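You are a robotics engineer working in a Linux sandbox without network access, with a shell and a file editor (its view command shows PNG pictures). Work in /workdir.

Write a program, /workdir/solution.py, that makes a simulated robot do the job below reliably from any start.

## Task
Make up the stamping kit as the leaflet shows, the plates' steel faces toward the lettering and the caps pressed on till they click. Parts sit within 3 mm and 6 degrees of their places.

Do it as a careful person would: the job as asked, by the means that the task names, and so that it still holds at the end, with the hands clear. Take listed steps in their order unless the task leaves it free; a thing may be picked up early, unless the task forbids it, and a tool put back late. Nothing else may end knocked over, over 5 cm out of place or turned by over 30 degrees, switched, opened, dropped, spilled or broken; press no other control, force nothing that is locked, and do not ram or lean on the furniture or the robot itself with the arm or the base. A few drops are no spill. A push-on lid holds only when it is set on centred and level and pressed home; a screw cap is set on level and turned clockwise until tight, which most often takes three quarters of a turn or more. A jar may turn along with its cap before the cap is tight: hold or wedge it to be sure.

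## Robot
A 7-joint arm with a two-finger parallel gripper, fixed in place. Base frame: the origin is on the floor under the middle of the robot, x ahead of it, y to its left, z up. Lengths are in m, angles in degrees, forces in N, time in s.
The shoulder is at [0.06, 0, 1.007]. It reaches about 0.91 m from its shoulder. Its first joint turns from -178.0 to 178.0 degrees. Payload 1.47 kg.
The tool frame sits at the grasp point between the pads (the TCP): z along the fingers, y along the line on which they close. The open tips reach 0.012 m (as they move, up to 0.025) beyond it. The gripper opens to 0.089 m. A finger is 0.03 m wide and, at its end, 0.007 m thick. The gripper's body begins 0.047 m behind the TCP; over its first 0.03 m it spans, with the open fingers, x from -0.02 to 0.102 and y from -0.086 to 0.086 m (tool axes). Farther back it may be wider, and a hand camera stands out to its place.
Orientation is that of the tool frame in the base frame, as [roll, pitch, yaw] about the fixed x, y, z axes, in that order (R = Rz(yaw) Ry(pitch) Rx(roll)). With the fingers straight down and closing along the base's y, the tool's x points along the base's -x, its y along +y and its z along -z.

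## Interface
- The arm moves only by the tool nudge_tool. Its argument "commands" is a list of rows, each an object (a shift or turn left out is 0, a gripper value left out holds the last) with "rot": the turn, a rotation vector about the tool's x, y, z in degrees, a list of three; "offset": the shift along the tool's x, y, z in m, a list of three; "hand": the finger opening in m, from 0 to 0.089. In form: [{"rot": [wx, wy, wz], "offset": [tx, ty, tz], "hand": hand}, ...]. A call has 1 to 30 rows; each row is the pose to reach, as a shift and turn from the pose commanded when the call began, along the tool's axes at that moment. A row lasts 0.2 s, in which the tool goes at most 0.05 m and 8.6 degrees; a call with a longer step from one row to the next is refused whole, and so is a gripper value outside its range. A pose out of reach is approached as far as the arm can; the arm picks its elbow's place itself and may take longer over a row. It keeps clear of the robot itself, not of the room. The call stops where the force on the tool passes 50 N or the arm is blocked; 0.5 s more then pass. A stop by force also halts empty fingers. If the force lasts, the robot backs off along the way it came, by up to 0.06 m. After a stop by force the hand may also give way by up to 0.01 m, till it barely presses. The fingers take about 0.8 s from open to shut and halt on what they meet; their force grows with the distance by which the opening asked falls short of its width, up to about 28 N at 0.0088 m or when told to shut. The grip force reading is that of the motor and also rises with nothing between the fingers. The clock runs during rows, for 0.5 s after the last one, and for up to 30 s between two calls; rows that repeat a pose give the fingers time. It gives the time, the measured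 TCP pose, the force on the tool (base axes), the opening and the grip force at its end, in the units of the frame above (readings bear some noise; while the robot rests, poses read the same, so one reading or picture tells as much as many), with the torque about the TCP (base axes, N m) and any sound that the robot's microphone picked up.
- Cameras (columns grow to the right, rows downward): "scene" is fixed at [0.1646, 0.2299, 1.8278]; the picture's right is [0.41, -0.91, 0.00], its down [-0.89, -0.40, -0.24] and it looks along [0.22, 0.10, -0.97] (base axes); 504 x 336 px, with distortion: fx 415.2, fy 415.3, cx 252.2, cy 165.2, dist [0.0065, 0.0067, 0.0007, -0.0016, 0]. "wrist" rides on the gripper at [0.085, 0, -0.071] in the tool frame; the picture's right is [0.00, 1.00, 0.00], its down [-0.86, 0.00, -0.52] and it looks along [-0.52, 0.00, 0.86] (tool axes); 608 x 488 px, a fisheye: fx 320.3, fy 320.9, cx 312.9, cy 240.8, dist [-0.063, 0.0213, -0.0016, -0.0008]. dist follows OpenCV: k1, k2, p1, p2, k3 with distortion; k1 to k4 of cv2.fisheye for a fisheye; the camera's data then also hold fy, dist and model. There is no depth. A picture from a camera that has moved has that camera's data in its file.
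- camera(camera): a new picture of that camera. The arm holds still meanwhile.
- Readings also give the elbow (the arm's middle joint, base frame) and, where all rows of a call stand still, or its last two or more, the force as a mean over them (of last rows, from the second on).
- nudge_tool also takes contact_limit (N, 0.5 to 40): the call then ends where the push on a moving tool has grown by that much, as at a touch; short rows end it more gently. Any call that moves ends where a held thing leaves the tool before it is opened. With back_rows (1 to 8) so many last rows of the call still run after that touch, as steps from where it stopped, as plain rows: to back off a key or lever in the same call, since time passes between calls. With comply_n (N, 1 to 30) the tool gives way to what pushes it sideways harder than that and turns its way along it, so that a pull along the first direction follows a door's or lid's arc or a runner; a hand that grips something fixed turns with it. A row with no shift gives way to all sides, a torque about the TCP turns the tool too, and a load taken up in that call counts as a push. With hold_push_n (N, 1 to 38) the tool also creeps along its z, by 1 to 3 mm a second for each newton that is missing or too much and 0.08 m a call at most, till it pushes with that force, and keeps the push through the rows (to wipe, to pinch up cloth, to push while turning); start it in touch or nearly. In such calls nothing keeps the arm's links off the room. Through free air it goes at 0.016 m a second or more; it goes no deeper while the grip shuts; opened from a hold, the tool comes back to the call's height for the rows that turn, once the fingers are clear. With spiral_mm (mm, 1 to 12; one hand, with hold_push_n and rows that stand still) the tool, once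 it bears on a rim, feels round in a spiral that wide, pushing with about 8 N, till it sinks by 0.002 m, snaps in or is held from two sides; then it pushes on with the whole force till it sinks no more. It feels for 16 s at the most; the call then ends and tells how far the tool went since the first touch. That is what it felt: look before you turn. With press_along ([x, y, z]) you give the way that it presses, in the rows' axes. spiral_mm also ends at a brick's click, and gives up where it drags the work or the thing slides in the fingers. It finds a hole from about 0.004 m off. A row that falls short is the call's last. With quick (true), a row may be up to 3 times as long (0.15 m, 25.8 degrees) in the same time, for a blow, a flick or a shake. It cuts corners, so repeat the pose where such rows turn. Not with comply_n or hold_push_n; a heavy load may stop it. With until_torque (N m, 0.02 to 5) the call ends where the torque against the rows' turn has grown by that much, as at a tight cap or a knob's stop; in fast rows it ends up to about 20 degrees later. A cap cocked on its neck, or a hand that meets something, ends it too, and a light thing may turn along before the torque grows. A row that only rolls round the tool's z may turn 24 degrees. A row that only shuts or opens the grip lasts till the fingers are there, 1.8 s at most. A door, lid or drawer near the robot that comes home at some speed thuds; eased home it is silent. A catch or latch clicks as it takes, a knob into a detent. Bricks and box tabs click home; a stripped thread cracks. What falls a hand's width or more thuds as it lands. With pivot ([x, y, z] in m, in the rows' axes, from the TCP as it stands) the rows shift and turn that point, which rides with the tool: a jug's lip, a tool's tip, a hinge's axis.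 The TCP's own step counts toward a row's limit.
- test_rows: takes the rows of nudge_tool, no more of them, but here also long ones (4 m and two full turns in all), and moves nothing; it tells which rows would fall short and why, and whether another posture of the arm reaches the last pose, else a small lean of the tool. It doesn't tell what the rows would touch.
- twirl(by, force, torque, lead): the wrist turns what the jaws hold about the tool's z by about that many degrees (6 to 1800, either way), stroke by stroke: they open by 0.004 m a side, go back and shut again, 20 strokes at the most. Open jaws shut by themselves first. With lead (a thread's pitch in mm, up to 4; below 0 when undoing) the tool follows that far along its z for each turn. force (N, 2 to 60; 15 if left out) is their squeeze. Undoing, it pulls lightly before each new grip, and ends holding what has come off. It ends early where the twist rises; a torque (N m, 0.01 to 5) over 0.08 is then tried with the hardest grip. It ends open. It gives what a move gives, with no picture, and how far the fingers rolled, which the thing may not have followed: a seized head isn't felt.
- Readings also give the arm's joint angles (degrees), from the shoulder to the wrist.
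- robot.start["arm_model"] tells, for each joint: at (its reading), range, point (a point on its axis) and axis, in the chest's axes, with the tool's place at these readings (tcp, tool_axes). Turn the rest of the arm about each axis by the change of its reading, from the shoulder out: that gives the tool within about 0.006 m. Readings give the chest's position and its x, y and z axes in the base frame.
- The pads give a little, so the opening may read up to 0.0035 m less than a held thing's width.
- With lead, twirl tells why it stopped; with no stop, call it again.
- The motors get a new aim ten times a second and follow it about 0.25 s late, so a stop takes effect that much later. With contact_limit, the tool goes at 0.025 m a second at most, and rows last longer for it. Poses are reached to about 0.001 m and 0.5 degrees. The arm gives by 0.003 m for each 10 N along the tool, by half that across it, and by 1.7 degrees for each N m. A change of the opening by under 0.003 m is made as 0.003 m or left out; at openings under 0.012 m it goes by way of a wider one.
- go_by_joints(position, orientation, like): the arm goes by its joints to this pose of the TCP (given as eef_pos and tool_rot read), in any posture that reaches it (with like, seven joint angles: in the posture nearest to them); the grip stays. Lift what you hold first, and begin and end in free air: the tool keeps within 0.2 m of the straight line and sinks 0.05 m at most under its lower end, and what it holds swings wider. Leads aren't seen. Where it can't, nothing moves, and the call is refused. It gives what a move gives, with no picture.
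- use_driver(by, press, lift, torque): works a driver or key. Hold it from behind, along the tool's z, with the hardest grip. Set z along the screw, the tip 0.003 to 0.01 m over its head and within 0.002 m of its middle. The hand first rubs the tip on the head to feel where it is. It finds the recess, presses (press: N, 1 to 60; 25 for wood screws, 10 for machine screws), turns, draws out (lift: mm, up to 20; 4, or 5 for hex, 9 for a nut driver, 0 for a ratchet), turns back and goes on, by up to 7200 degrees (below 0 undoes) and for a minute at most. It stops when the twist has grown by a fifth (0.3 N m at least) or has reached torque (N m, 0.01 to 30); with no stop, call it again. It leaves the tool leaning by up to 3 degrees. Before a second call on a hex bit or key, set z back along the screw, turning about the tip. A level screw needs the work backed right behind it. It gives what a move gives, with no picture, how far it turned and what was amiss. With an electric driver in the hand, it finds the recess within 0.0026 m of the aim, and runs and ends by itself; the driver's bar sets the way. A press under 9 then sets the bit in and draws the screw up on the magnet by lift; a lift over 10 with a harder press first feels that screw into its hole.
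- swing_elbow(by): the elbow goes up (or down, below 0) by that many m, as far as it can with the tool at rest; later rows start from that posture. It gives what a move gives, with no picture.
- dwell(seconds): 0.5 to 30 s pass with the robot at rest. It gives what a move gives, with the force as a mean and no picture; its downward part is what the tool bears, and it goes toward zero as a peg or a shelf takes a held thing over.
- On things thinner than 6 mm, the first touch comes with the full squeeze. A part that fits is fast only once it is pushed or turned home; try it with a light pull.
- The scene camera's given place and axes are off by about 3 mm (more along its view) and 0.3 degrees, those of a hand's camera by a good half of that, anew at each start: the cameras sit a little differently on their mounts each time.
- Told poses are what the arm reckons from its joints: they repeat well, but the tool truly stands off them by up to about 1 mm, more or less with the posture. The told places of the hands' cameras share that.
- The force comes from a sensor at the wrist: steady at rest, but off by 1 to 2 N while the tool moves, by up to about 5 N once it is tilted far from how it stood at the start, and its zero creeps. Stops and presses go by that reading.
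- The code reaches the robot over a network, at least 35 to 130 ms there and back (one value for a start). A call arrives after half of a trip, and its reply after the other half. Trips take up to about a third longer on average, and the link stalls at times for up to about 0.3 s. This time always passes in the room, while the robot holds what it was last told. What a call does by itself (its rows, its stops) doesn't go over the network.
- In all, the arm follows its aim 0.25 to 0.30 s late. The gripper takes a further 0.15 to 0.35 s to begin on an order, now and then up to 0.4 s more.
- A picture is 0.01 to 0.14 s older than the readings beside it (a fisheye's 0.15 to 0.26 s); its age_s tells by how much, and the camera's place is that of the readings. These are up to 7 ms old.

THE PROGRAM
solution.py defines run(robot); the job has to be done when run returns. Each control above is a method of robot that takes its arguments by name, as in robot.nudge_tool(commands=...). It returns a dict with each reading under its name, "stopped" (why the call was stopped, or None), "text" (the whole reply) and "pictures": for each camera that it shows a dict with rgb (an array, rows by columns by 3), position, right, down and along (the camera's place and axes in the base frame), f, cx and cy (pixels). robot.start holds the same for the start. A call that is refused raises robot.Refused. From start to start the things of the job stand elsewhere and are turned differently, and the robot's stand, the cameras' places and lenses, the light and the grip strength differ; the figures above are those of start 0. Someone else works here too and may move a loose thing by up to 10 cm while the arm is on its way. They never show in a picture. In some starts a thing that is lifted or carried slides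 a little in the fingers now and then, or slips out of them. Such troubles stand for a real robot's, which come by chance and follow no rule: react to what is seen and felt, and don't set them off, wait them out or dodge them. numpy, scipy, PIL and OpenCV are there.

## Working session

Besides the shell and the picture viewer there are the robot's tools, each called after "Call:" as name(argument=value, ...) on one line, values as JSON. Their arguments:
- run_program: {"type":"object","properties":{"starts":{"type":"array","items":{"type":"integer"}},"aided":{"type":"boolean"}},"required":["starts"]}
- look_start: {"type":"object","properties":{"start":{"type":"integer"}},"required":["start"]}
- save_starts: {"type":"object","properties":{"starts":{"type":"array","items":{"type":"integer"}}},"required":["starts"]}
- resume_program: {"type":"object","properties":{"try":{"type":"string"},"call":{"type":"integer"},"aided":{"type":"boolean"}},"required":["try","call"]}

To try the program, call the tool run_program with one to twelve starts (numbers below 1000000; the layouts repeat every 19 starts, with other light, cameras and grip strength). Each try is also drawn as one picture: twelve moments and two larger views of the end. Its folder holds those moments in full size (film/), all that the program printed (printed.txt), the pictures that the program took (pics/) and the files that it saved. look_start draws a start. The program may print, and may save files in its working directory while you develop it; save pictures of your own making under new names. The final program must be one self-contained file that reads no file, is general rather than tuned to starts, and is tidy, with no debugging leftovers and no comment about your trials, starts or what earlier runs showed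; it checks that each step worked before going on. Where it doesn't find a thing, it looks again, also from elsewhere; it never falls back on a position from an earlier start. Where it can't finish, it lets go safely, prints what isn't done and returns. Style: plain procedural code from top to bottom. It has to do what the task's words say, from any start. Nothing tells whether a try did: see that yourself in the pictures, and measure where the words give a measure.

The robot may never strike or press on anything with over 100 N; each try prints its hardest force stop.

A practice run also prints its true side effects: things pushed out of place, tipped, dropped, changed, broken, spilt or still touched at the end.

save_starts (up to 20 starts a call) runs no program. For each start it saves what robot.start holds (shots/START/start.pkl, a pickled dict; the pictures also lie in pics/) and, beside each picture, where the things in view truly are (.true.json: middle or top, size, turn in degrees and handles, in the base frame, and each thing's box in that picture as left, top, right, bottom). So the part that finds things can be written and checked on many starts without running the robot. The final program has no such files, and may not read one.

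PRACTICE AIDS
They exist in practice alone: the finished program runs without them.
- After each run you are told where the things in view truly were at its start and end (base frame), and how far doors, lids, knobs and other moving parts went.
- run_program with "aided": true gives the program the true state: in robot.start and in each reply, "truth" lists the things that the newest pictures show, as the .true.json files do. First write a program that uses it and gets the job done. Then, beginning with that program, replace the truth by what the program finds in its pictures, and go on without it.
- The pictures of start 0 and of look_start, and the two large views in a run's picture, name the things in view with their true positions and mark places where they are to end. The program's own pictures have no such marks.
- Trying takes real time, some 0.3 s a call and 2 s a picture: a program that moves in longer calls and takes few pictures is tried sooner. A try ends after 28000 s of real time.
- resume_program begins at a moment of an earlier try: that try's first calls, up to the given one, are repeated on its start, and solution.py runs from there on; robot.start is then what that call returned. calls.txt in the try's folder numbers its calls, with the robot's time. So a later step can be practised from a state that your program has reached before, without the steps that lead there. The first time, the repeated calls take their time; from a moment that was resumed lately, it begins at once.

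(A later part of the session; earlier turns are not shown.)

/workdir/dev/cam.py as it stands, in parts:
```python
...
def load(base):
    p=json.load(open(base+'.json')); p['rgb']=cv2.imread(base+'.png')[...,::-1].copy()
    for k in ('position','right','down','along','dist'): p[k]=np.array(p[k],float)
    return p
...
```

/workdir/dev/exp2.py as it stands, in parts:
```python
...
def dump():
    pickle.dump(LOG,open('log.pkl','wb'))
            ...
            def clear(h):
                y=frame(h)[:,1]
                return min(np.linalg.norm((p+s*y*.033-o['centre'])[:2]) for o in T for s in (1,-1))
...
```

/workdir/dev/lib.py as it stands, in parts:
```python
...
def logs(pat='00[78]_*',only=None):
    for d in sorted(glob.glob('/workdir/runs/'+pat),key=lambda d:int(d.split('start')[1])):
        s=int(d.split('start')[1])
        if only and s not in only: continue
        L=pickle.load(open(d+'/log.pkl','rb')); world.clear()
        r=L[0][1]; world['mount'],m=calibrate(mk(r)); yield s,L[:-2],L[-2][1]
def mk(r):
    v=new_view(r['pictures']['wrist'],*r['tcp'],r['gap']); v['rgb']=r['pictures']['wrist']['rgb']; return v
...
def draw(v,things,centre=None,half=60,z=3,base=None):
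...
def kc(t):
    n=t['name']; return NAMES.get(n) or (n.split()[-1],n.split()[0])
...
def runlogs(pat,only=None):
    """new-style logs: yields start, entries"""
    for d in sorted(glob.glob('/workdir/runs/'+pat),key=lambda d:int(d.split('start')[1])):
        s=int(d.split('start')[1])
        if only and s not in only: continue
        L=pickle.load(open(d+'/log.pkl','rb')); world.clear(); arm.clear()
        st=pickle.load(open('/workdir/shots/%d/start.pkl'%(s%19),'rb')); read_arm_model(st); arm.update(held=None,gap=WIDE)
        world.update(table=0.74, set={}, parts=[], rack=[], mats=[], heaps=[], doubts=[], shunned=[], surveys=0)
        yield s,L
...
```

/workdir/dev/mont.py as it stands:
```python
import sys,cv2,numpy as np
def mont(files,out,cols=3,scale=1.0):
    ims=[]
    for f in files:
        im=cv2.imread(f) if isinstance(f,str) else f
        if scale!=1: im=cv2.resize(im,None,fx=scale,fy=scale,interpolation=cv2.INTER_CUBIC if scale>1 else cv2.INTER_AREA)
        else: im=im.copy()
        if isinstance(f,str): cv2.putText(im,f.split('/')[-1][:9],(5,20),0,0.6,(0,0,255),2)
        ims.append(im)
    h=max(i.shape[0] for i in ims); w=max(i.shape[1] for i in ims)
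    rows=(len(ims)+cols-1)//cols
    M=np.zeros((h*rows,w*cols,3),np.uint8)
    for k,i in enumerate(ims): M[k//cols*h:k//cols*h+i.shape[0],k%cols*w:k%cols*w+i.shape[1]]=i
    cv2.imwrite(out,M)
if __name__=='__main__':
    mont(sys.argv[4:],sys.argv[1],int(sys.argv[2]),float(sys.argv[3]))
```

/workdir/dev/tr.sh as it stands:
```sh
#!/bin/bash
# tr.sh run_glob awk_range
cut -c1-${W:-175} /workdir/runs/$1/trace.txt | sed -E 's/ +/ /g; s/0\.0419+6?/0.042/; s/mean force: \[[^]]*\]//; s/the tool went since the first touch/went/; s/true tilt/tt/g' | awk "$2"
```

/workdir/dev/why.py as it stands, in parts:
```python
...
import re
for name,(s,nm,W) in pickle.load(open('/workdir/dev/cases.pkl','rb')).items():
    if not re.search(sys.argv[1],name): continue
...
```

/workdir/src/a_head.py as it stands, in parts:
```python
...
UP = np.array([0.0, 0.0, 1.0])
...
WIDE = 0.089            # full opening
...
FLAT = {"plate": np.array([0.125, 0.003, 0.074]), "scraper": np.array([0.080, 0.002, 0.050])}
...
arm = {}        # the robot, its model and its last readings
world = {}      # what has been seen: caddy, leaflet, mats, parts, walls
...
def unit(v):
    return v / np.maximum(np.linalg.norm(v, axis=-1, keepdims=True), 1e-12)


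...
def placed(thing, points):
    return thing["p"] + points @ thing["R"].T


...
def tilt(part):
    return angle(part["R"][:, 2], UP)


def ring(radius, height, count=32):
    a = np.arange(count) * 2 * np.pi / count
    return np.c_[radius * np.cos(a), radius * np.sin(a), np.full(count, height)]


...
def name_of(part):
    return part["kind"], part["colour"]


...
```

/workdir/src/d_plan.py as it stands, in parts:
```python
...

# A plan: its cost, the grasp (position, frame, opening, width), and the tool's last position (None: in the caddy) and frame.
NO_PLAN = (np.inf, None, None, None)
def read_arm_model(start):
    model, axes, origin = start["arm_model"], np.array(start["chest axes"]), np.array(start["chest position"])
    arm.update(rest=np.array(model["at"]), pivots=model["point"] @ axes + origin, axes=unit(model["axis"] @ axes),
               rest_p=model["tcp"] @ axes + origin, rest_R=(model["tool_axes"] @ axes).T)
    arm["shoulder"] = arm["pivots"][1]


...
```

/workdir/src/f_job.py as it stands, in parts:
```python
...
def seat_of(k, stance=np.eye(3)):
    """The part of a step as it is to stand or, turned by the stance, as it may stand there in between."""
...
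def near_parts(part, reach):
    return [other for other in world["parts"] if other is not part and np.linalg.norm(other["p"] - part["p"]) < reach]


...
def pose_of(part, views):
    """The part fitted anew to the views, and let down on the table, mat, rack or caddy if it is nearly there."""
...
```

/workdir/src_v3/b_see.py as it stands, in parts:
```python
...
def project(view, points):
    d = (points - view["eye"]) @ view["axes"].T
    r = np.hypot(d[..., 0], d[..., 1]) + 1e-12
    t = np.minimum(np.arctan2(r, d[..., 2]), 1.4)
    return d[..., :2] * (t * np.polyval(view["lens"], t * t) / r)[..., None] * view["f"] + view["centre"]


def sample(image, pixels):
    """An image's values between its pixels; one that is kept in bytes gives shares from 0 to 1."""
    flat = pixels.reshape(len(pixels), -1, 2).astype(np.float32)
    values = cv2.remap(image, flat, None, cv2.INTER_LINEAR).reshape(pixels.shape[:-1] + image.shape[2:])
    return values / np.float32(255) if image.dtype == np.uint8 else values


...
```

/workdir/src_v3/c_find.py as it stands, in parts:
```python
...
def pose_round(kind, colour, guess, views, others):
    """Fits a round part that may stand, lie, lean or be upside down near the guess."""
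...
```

```bash
cd /workdir && W=190 dev/tr.sh 023_start115 '$1>3660&&$1<3730'; cat > /tmp/s.py <<'E'
exec(open('/workdir/dev/lib.py').read())
for s,L in runlogs('023*',[115]):
    R=[r for c,r in L if c!='world' and 3655<r['t']<3726]; print([r['t'] for r in R])
    for r in R: print([(t['centre'],t['tilt']) for t in r['truth'] if 'scraper' in t['name']],r['tcp'][0])
    R=R[1:7]
    cv2.imwrite('/tmp/a.png',np.vstack([np.hstack([cv2.resize(r['pictures']['wrist']['rgb'][:,:,::-1],None,fx=.75,fy=.75) for r in R[i:i+3]]) for i in (0,3)]))
E
python3 /tmp/s.py
```

```text
3669.6 examine True red plate [0.524 0.081 0.764] tilt 89 m 0.69 n 312 | err [ 0.3 -1.2 1.4] tt 90 dyaw 180
3669.6 plan 79.8 ('head 94 tilt 20', 'open 0.089 w 0.074', False, 'head -155 tilt 70')
3685.0 drift [-0. -0.1 -0. ]
3690.5 call 2383 {'contact_limit': 6} z 0.7898 F [2.3, -2.6, -1.1] touch
3691.6 pick False gap 0.089 red plate [0.524 0.081 0.764] tilt 89 m 0.69 n 312 | err [ 0.3 -1.3 1.4] tt 90 dyaw 180
3725.4 call 2407 {} z 1.0774 F [1.1, 0.0, -1.4] thud, thud heard: thud, thud
[3657.0, 3663.0, 3669.6, 3685.0, 3699.3, 3703.4, 3707.3, 3711.2, 3715.3, 3719.1, 3722.8]
[([0.476, 0.095, 0.773], 5)] [0.52 0.12 0.86]
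[([0.476, 0.095, 0.773], 5)] [0.56 0.07 0.86]
[([0.476, 0.095, 0.773], 5)] [0.51 0.05 0.86]
[([0.476, 0.095, 0.773], 5)] [0.53 0.03 0.82]
[([0.349, -0.387, 1.08], 17)] [ 0.28 -0.36  1.08]
[([0.482, -0.237, 1.079], 17)] [ 0.4  -0.24  1.08]
[([0.541, -0.044, 1.079], 17)] [ 0.47 -0.08  1.08]
[([0.517, 0.155, 1.081], 17)] [0.47 0.09 1.08]
[([0.383, 0.162, 1.061], 4)] [0.34 0.1  1.08]
[([0.421, -0.008, 1.061], 4)] [ 0.36 -0.05  1.08]
[([0.375, -0.177, 1.061], 4)] [ 0.3  -0.18  1.08]
```

View /tmp/a.png

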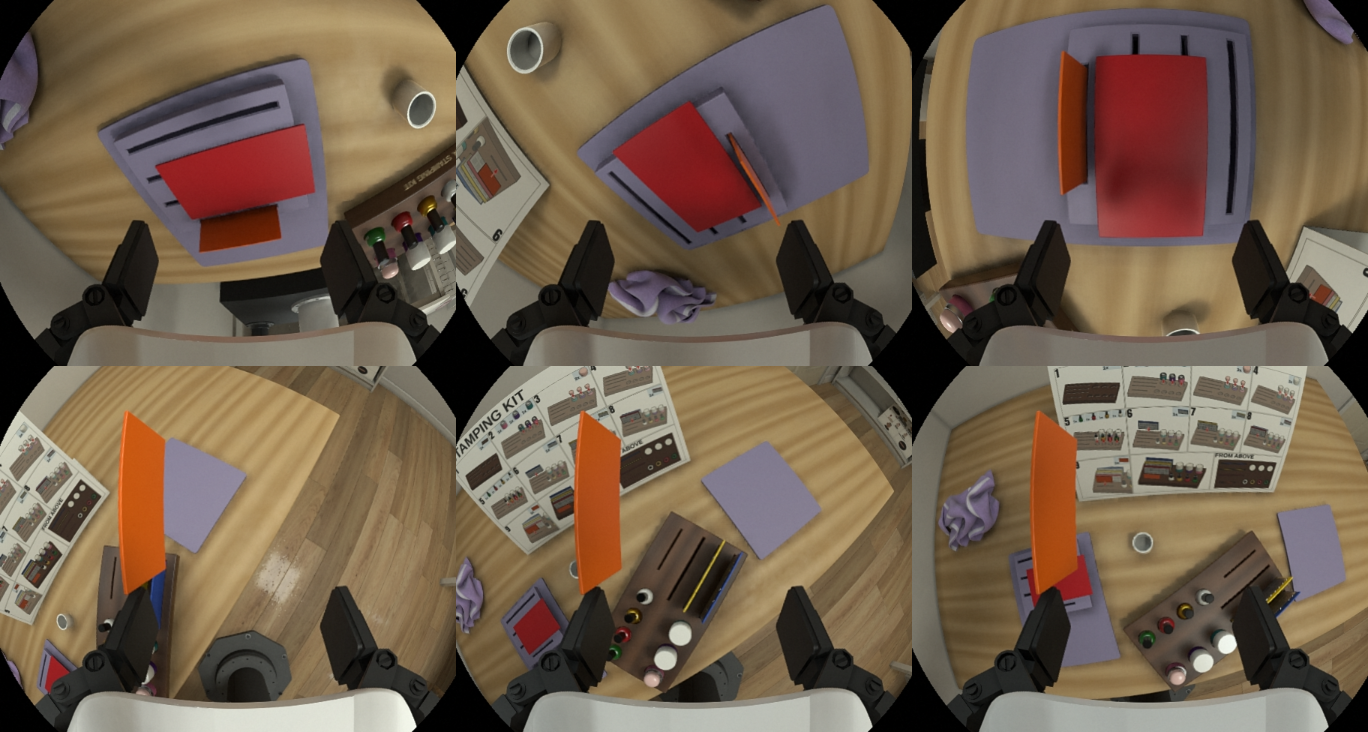

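```bash
cd /workdir && cat > dev/mkcases.py <<'E'
# saves, for runs with a dropped flat, the world after each examine that follows a survey and shows a fallen flat
exec(open('/workdir/dev/lib.py').read())
import os
out=pickle.load(open('/workdir/dev/cases.pkl','rb')) if os.path.exists('/workdir/dev/cases.pkl') else {}
ims=[]
for d in sorted(glob.glob('/workdir/runs/'+sys.argv[1])):
    s=int(d.split('start')[1]); L=pickle.load(open(d+'/log.pkl','rb')); n=0; done=[]
    for i,(c,r) in enumerate(L):
        if c!='world': continue
        n+=1; R=[]
        for c2,r2 in L[i+1:]:
            if c2=='world' or 'examine' not in c2 or len(R)==3: break
            R.append(r2)
        if len(R)<3: continue
        world.clear(); arm.clear(); read_arm_model(pickle.load(open('/workdir/shots/%d/start.pkl'%(s%19),'rb'))); arm.update(held=None,gap=WIDE)
        world.update(r); world['doubts']=[]; T=R[-1]['truth']
        axis=lambda q:(q['pictures']['wrist']['position'],q['pictures']['wrist']['along'])
        for t in T:
            off=max(np.linalg.norm(np.cross(np.subtract(t['centre'],axis(q)[0]),axis(q)[1])) for q in R)
            if kc(t)[0] not in FLAT or t['tilt']<12 or off>.03 or any(np.linalg.norm(np.subtract(t['centre'],x))<.015 for x in done): continue
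            part=[p for p in world['parts'] if name_of(p)==kc(t)]
            if not part: continue
            done.append(t['centre']); part=part[0]; V=[mk(q) for q in R]
            for _ in range(2): part.update(pose_of(part,V))
            for other in near_parts(part,.1):
                f=pose_of(other,V)
                if f['match']>.5: other.update(f)
            world['parts']=[p for p in world['parts'] if p['kind'] in FLAT]
            for k in range(13): world['set'].setdefault(k,seat_of(k))
            name=d.split('/')[-1]+'#%d'%n
            print(name,name_of(part),'err',(part['p']-t['centre'])*1e3,'%.0f'%tilt(part),t['tilt'],'%.2f'%part['match'])
            out[name]=(s,name_of(part),pickle.loads(pickle.dumps(world)))
            im=R[0]['pictures']['wrist']['rgb'][40:380,100:520,::-1].copy(); cv2.putText(im,name[9:],(5,22),0,.7,(0,255,0),2); ims.append(cv2.resize(im,None,fx=.8,fy=.8))
    del L
pickle.dump(out,open('/workdir/dev/cases.pkl','wb'))
ims+=[ims[0]*0]*(-len(ims)%4); cv2.imwrite('/tmp/a.png',np.vstack([np.hstack(ims[i:i+4]) for i in range(0,len(ims),4)]))
E
ls -la runs/023*/log.pkl | awk '{print $5/1e6,$9}'; python3 dev/mkcases.py '023_*'
```

```text
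945.866 runs/023_start114/log.pkl
879.915 runs/023_start115/log.pkl
144.571 runs/023_start116/log.pkl
152.552 runs/023_start117/log.pkl
285.128 runs/023_start118/log.pkl
608.244 runs/023_start119/log.pkl
023_start114#10 ('plate', 'blue') err [-0.18 -0.81  1.28] 89 90 0.83
023_start114#11 ('plate', 'gold') err [ 0.55 -0.6   2.15] 92 90 0.76
023_start114#18 ('scraper', 'orange') err [0.12 0.23 0.37] 71 108 0.87
023_start115#5 ('plate', 'blue') err [-0.12 -1.23  0.68] 77 77 0.68
023_start115#7 ('plate', 'red') err [ 0.3  -1.17  1.45] 89 90 0.69
023_start115#14 ('plate', 'red') err [-1.4  -0.65  1.07] 90 90 0.74
023_start115#18 ('plate', 'red') err [-1.06 -0.47  0.78] 90 90 0.76
023_start115#20 ('plate', 'red') err [-1.15 -0.11  1.21] 89 90 0.72
023_start115#21 ('plate', 'red') err [-1.2  -0.57 -0.3 ] 89 91 0.79
023_start115#26 ('plate', 'red') err [ 0.06 -1.26  0.84] 87 93 0.78
023_start118#3 ('scraper', 'orange') err [ 0.34 -0.    0.4 ] 92 90 0.76
023_start119#8 ('plate', 'red') err [0.95 0.36 2.22] 69 71 0.77
```

View /tmp/a.png

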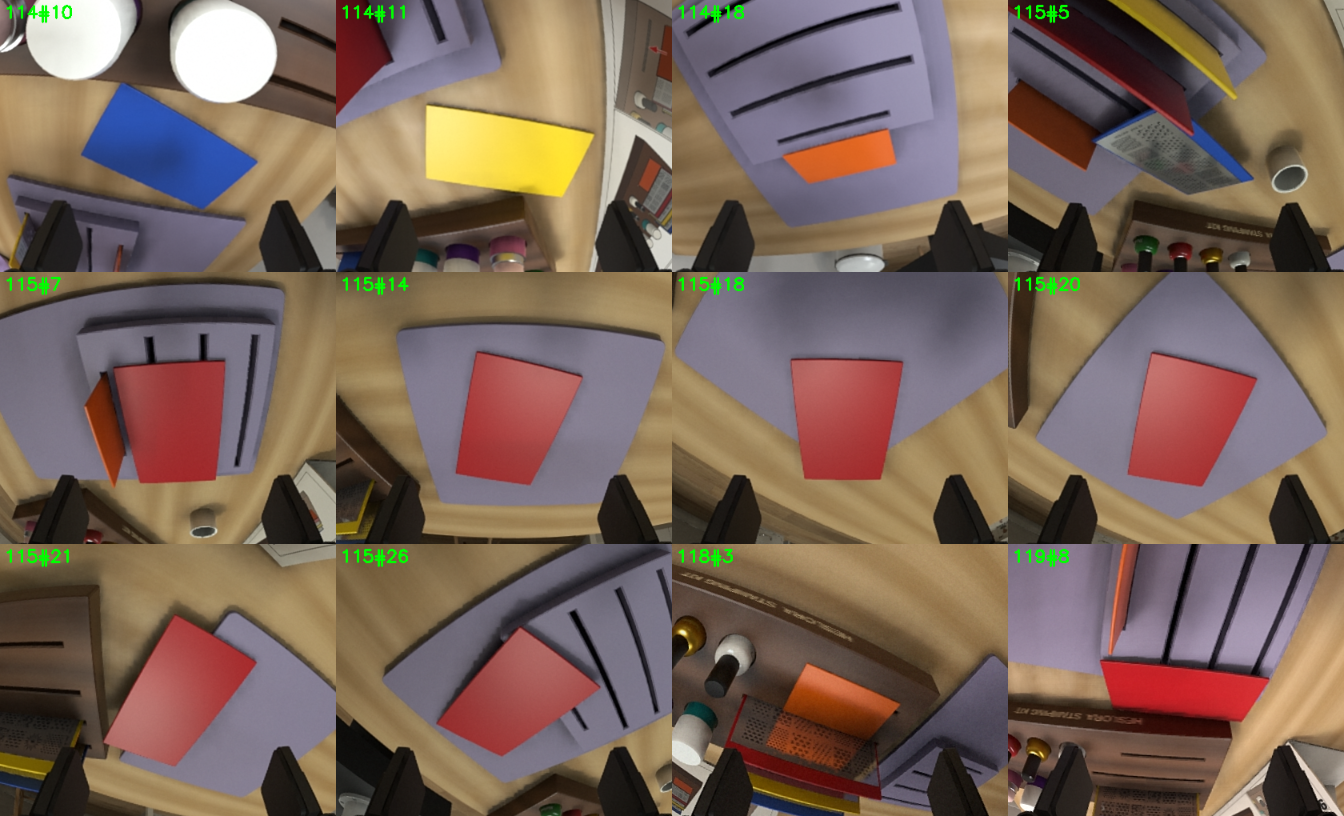

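```bash
cd /workdir && cat > dev/mkcaps.py <<'E'
# gathers close views of loose caps with their true poses
exec(open('/workdir/dev/lib.py').read())
import os
out=pickle.load(open('/workdir/dev/caps.pkl','rb')) if os.path.exists('/workdir/dev/caps.pkl') else {}
for d in sorted(sum([glob.glob('/workdir/runs/'+a) for a in sys.argv[1:]],[])):
    try: L=pickle.load(open(d+'/log.pkl','rb'))
    except Exception: continue
    W=None; groups=[]; last=None
    for c,r in L:
        if c=='world': W=r; last=None; continue
        if 'examine' in c:
            if last is None: last=[]; groups.append((W,last))
            last.append(r)
        else: last=None
    n=0
    for W,R in groups:
        R=R[:3]
        if len(R)<2: continue
        axis=lambda q:(q['pictures']['wrist']['position'],q['pictures']['wrist']['along'])
        for t in R[-1]['truth']:
            if kc(t)[0]=='cap' and max(np.linalg.norm(np.cross(np.subtract(t['centre'],axis(q)[0]),axis(q)[1])) for q in R)<.015 and n<7:
                n+=1; out[d.split('/')[-1]+'#%d'%n]=(t,{k:W[k] for k in ('mount','gain','table')},[{k:q[k] for k in ('pictures','tcp','gap')} for q in R])
    del L,groups
pickle.dump(out,open('/workdir/dev/caps.pkl','wb')); print(len(out),[(k[4:],v[0]['tilt']) for k,v in out.items() if v[0]['tilt']>5])
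E
python3 dev/mkcaps.py '013_*' '015_*' '020_*' '023_*'
cat > dev/captest.py <<'E'
exec(open('/workdir/dev/lib.py').read())
ims=[]
for name,(t,W,R) in pickle.load(open('/workdir/dev/caps.pkl','rb')).items():
    world.clear(); world.update(W); V=[mk(r) for r in R]
    part=pose_round('cap','white',np.array(t['centre']),V,[]); o=''
    for v in V:
        for sg in (1,-1):
            c=placed(part,UP*.014*sg); face=unit(v['eye']-c)@part['R'][:,2]*sg
            if face<.2: continue
            g=[sample(v['image'],project(v,placed(part,ring(r,.014*sg))))[:,0] for r in (.003,.008,.012,.0145,.0168)]
            inner=np.concatenate(g[:4]); o+=' | %+d f%.2f rim %3.0f in %.2f sd %.3f'%(sg,face,np.median(g[4]),inner.mean()/np.median(g[4]),inner.std()/inner.mean())
    print(name[9:],t['tilt'],'%.0f'%tilt(part),o)
    if t['tilt']>5 or name.endswith('#1'):
        im=draw(V[0],[],part['p'],45,1); cv2.putText(im,'%s %d'%(name[9:],t['tilt']),(0,10),0,.4,(0,255,0),1); ims.append(im)
ims+=[ims[0]*0]*(-len(ims)%14); cv2.imwrite('/tmp/a.png',np.vstack([np.hstack(ims[i:i+14]) for i in range(0,len(ims),14)]))
E
python3 dev/captest.py > /tmp/caps.txt; awk '$2>5' /tmp/caps.txt | cut -c1-135; echo; awk '$2<=5{m=0; for(i=1;i<=NF;i++) if($i=="sd"&&$(i+1)>m)m=$(i+1); print m,$0}' /tmp/caps.txt | sort -rn | head -6 | cut -c1-135
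```

```text
45 [('start80#1', 24), ('start95#3', 18), ('start114#1', 18), ('start114#2', 90), ('start114#3', 180), ('start114#4', 180), ('start114#5', 180), ('start114#6', 180), ('start114#7', 180), ('start115#4', 90), ('start115#5', 180), ('start115#6', 180), ('start115#7', 180), ('start118#1', 24)]
80#1 24 23  | +1 f0.36 rim 151 in 1.03 sd 0.057 | +1 f0.78 rim 172 in 1.10 sd 0.015 | +1 f0.65 rim 129 in 1.09 sd 0.049
95#3 18 17  | +1 f0.47 rim 225 in 1.09 sd 0.030 | +1 f0.79 rim 139 in 1.03 sd 0.048 | +1 f0.67 rim 197 in 1.11 sd 0.010
114#1 18 16  | +1 f0.49 rim 202 in 1.12 sd 0.021 | +1 f0.83 rim 123 in 1.10 sd 0.035 | +1 f0.74 rim 191 in 1.10 sd 0.010
114#2 90 90  | +1 f0.25 rim  85 in 0.70 sd 0.262 | -1 f0.61 rim 128 in 0.92 sd 0.076
114#3 180 0  | +1 f0.72 rim 191 in 0.41 sd 0.278 | +1 f0.71 rim 142 in 0.35 sd 0.356
114#4 180 0  | +1 f0.72 rim 197 in 0.40 sd 0.286 | +1 f0.72 rim 146 in 0.34 sd 0.335
114#5 180 0  | +1 f0.71 rim 199 in 0.42 sd 0.293 | +1 f0.71 rim 149 in 0.35 sd 0.315
114#6 180 0  | +1 f0.71 rim 203 in 0.41 sd 0.293 | +1 f0.71 rim 141 in 0.36 sd 0.301
114#7 180 0  | +1 f0.70 rim 200 in 0.42 sd 0.263 | +1 f0.70 rim 141 in 0.33 sd 0.428
115#4 90 90  | +1 f0.23 rim 117 in 0.71 sd 0.206 | -1 f0.62 rim 122 in 0.93 sd 0.064 | +1 f0.56 rim 116 in 0.61 sd 0.262
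115#5 180 0  | +1 f0.71 rim 152 in 0.40 sd 0.225 | +1 f0.72 rim 183 in 0.44 sd 0.299
115#6 180 0  | +1 f0.71 rim 212 in 0.45 sd 0.221 | +1 f0.71 rim 273 in 0.39 sd 0.293
115#7 180 0  | +1 f0.71 rim 218 in 0.46 sd 0.266 | +1 f0.71 rim 234 in 0.38 sd 0.289
118#1 24 23  | +1 f0.35 rim 157 in 1.01 sd 0.059 | +1 f0.78 rim 173 in 1.09 sd 0.018 | +1 f0.64 rim 134 in 1.10 sd 0.044

0.066 103#1 0 0  | +1 f0.72 rim 190 in 1.04 sd 0.066 | +1 f0.71 rim 190 in 1.11 sd 0.019
0.065 82#1 0 0  | +1 f0.72 rim 192 in 1.09 sd 0.014 | +1 f0.72 rim 152 in 1.12 sd 0.065
0.062 102#1 0 0  | +1 f0.71 rim 185 in 1.07 sd 0.062 | +1 f0.72 rim 180 in 1.14 sd 0.016
0.057 89#3 0 0  | +1 f0.71 rim 198 in 1.02 sd 0.057 | +1 f0.71 rim 185 in 1.09 sd 0.008
0.056 95#2 0 0  | +1 f0.71 rim 191 in 1.12 sd 0.016 | +1 f0.71 rim 174 in 1.04 sd 0.056
0.054 93#1 0 0  | +1 f0.71 rim 168 in 1.05 sd 0.054 | +1 f0.71 rim 192 in 1.12 sd 0.016
```

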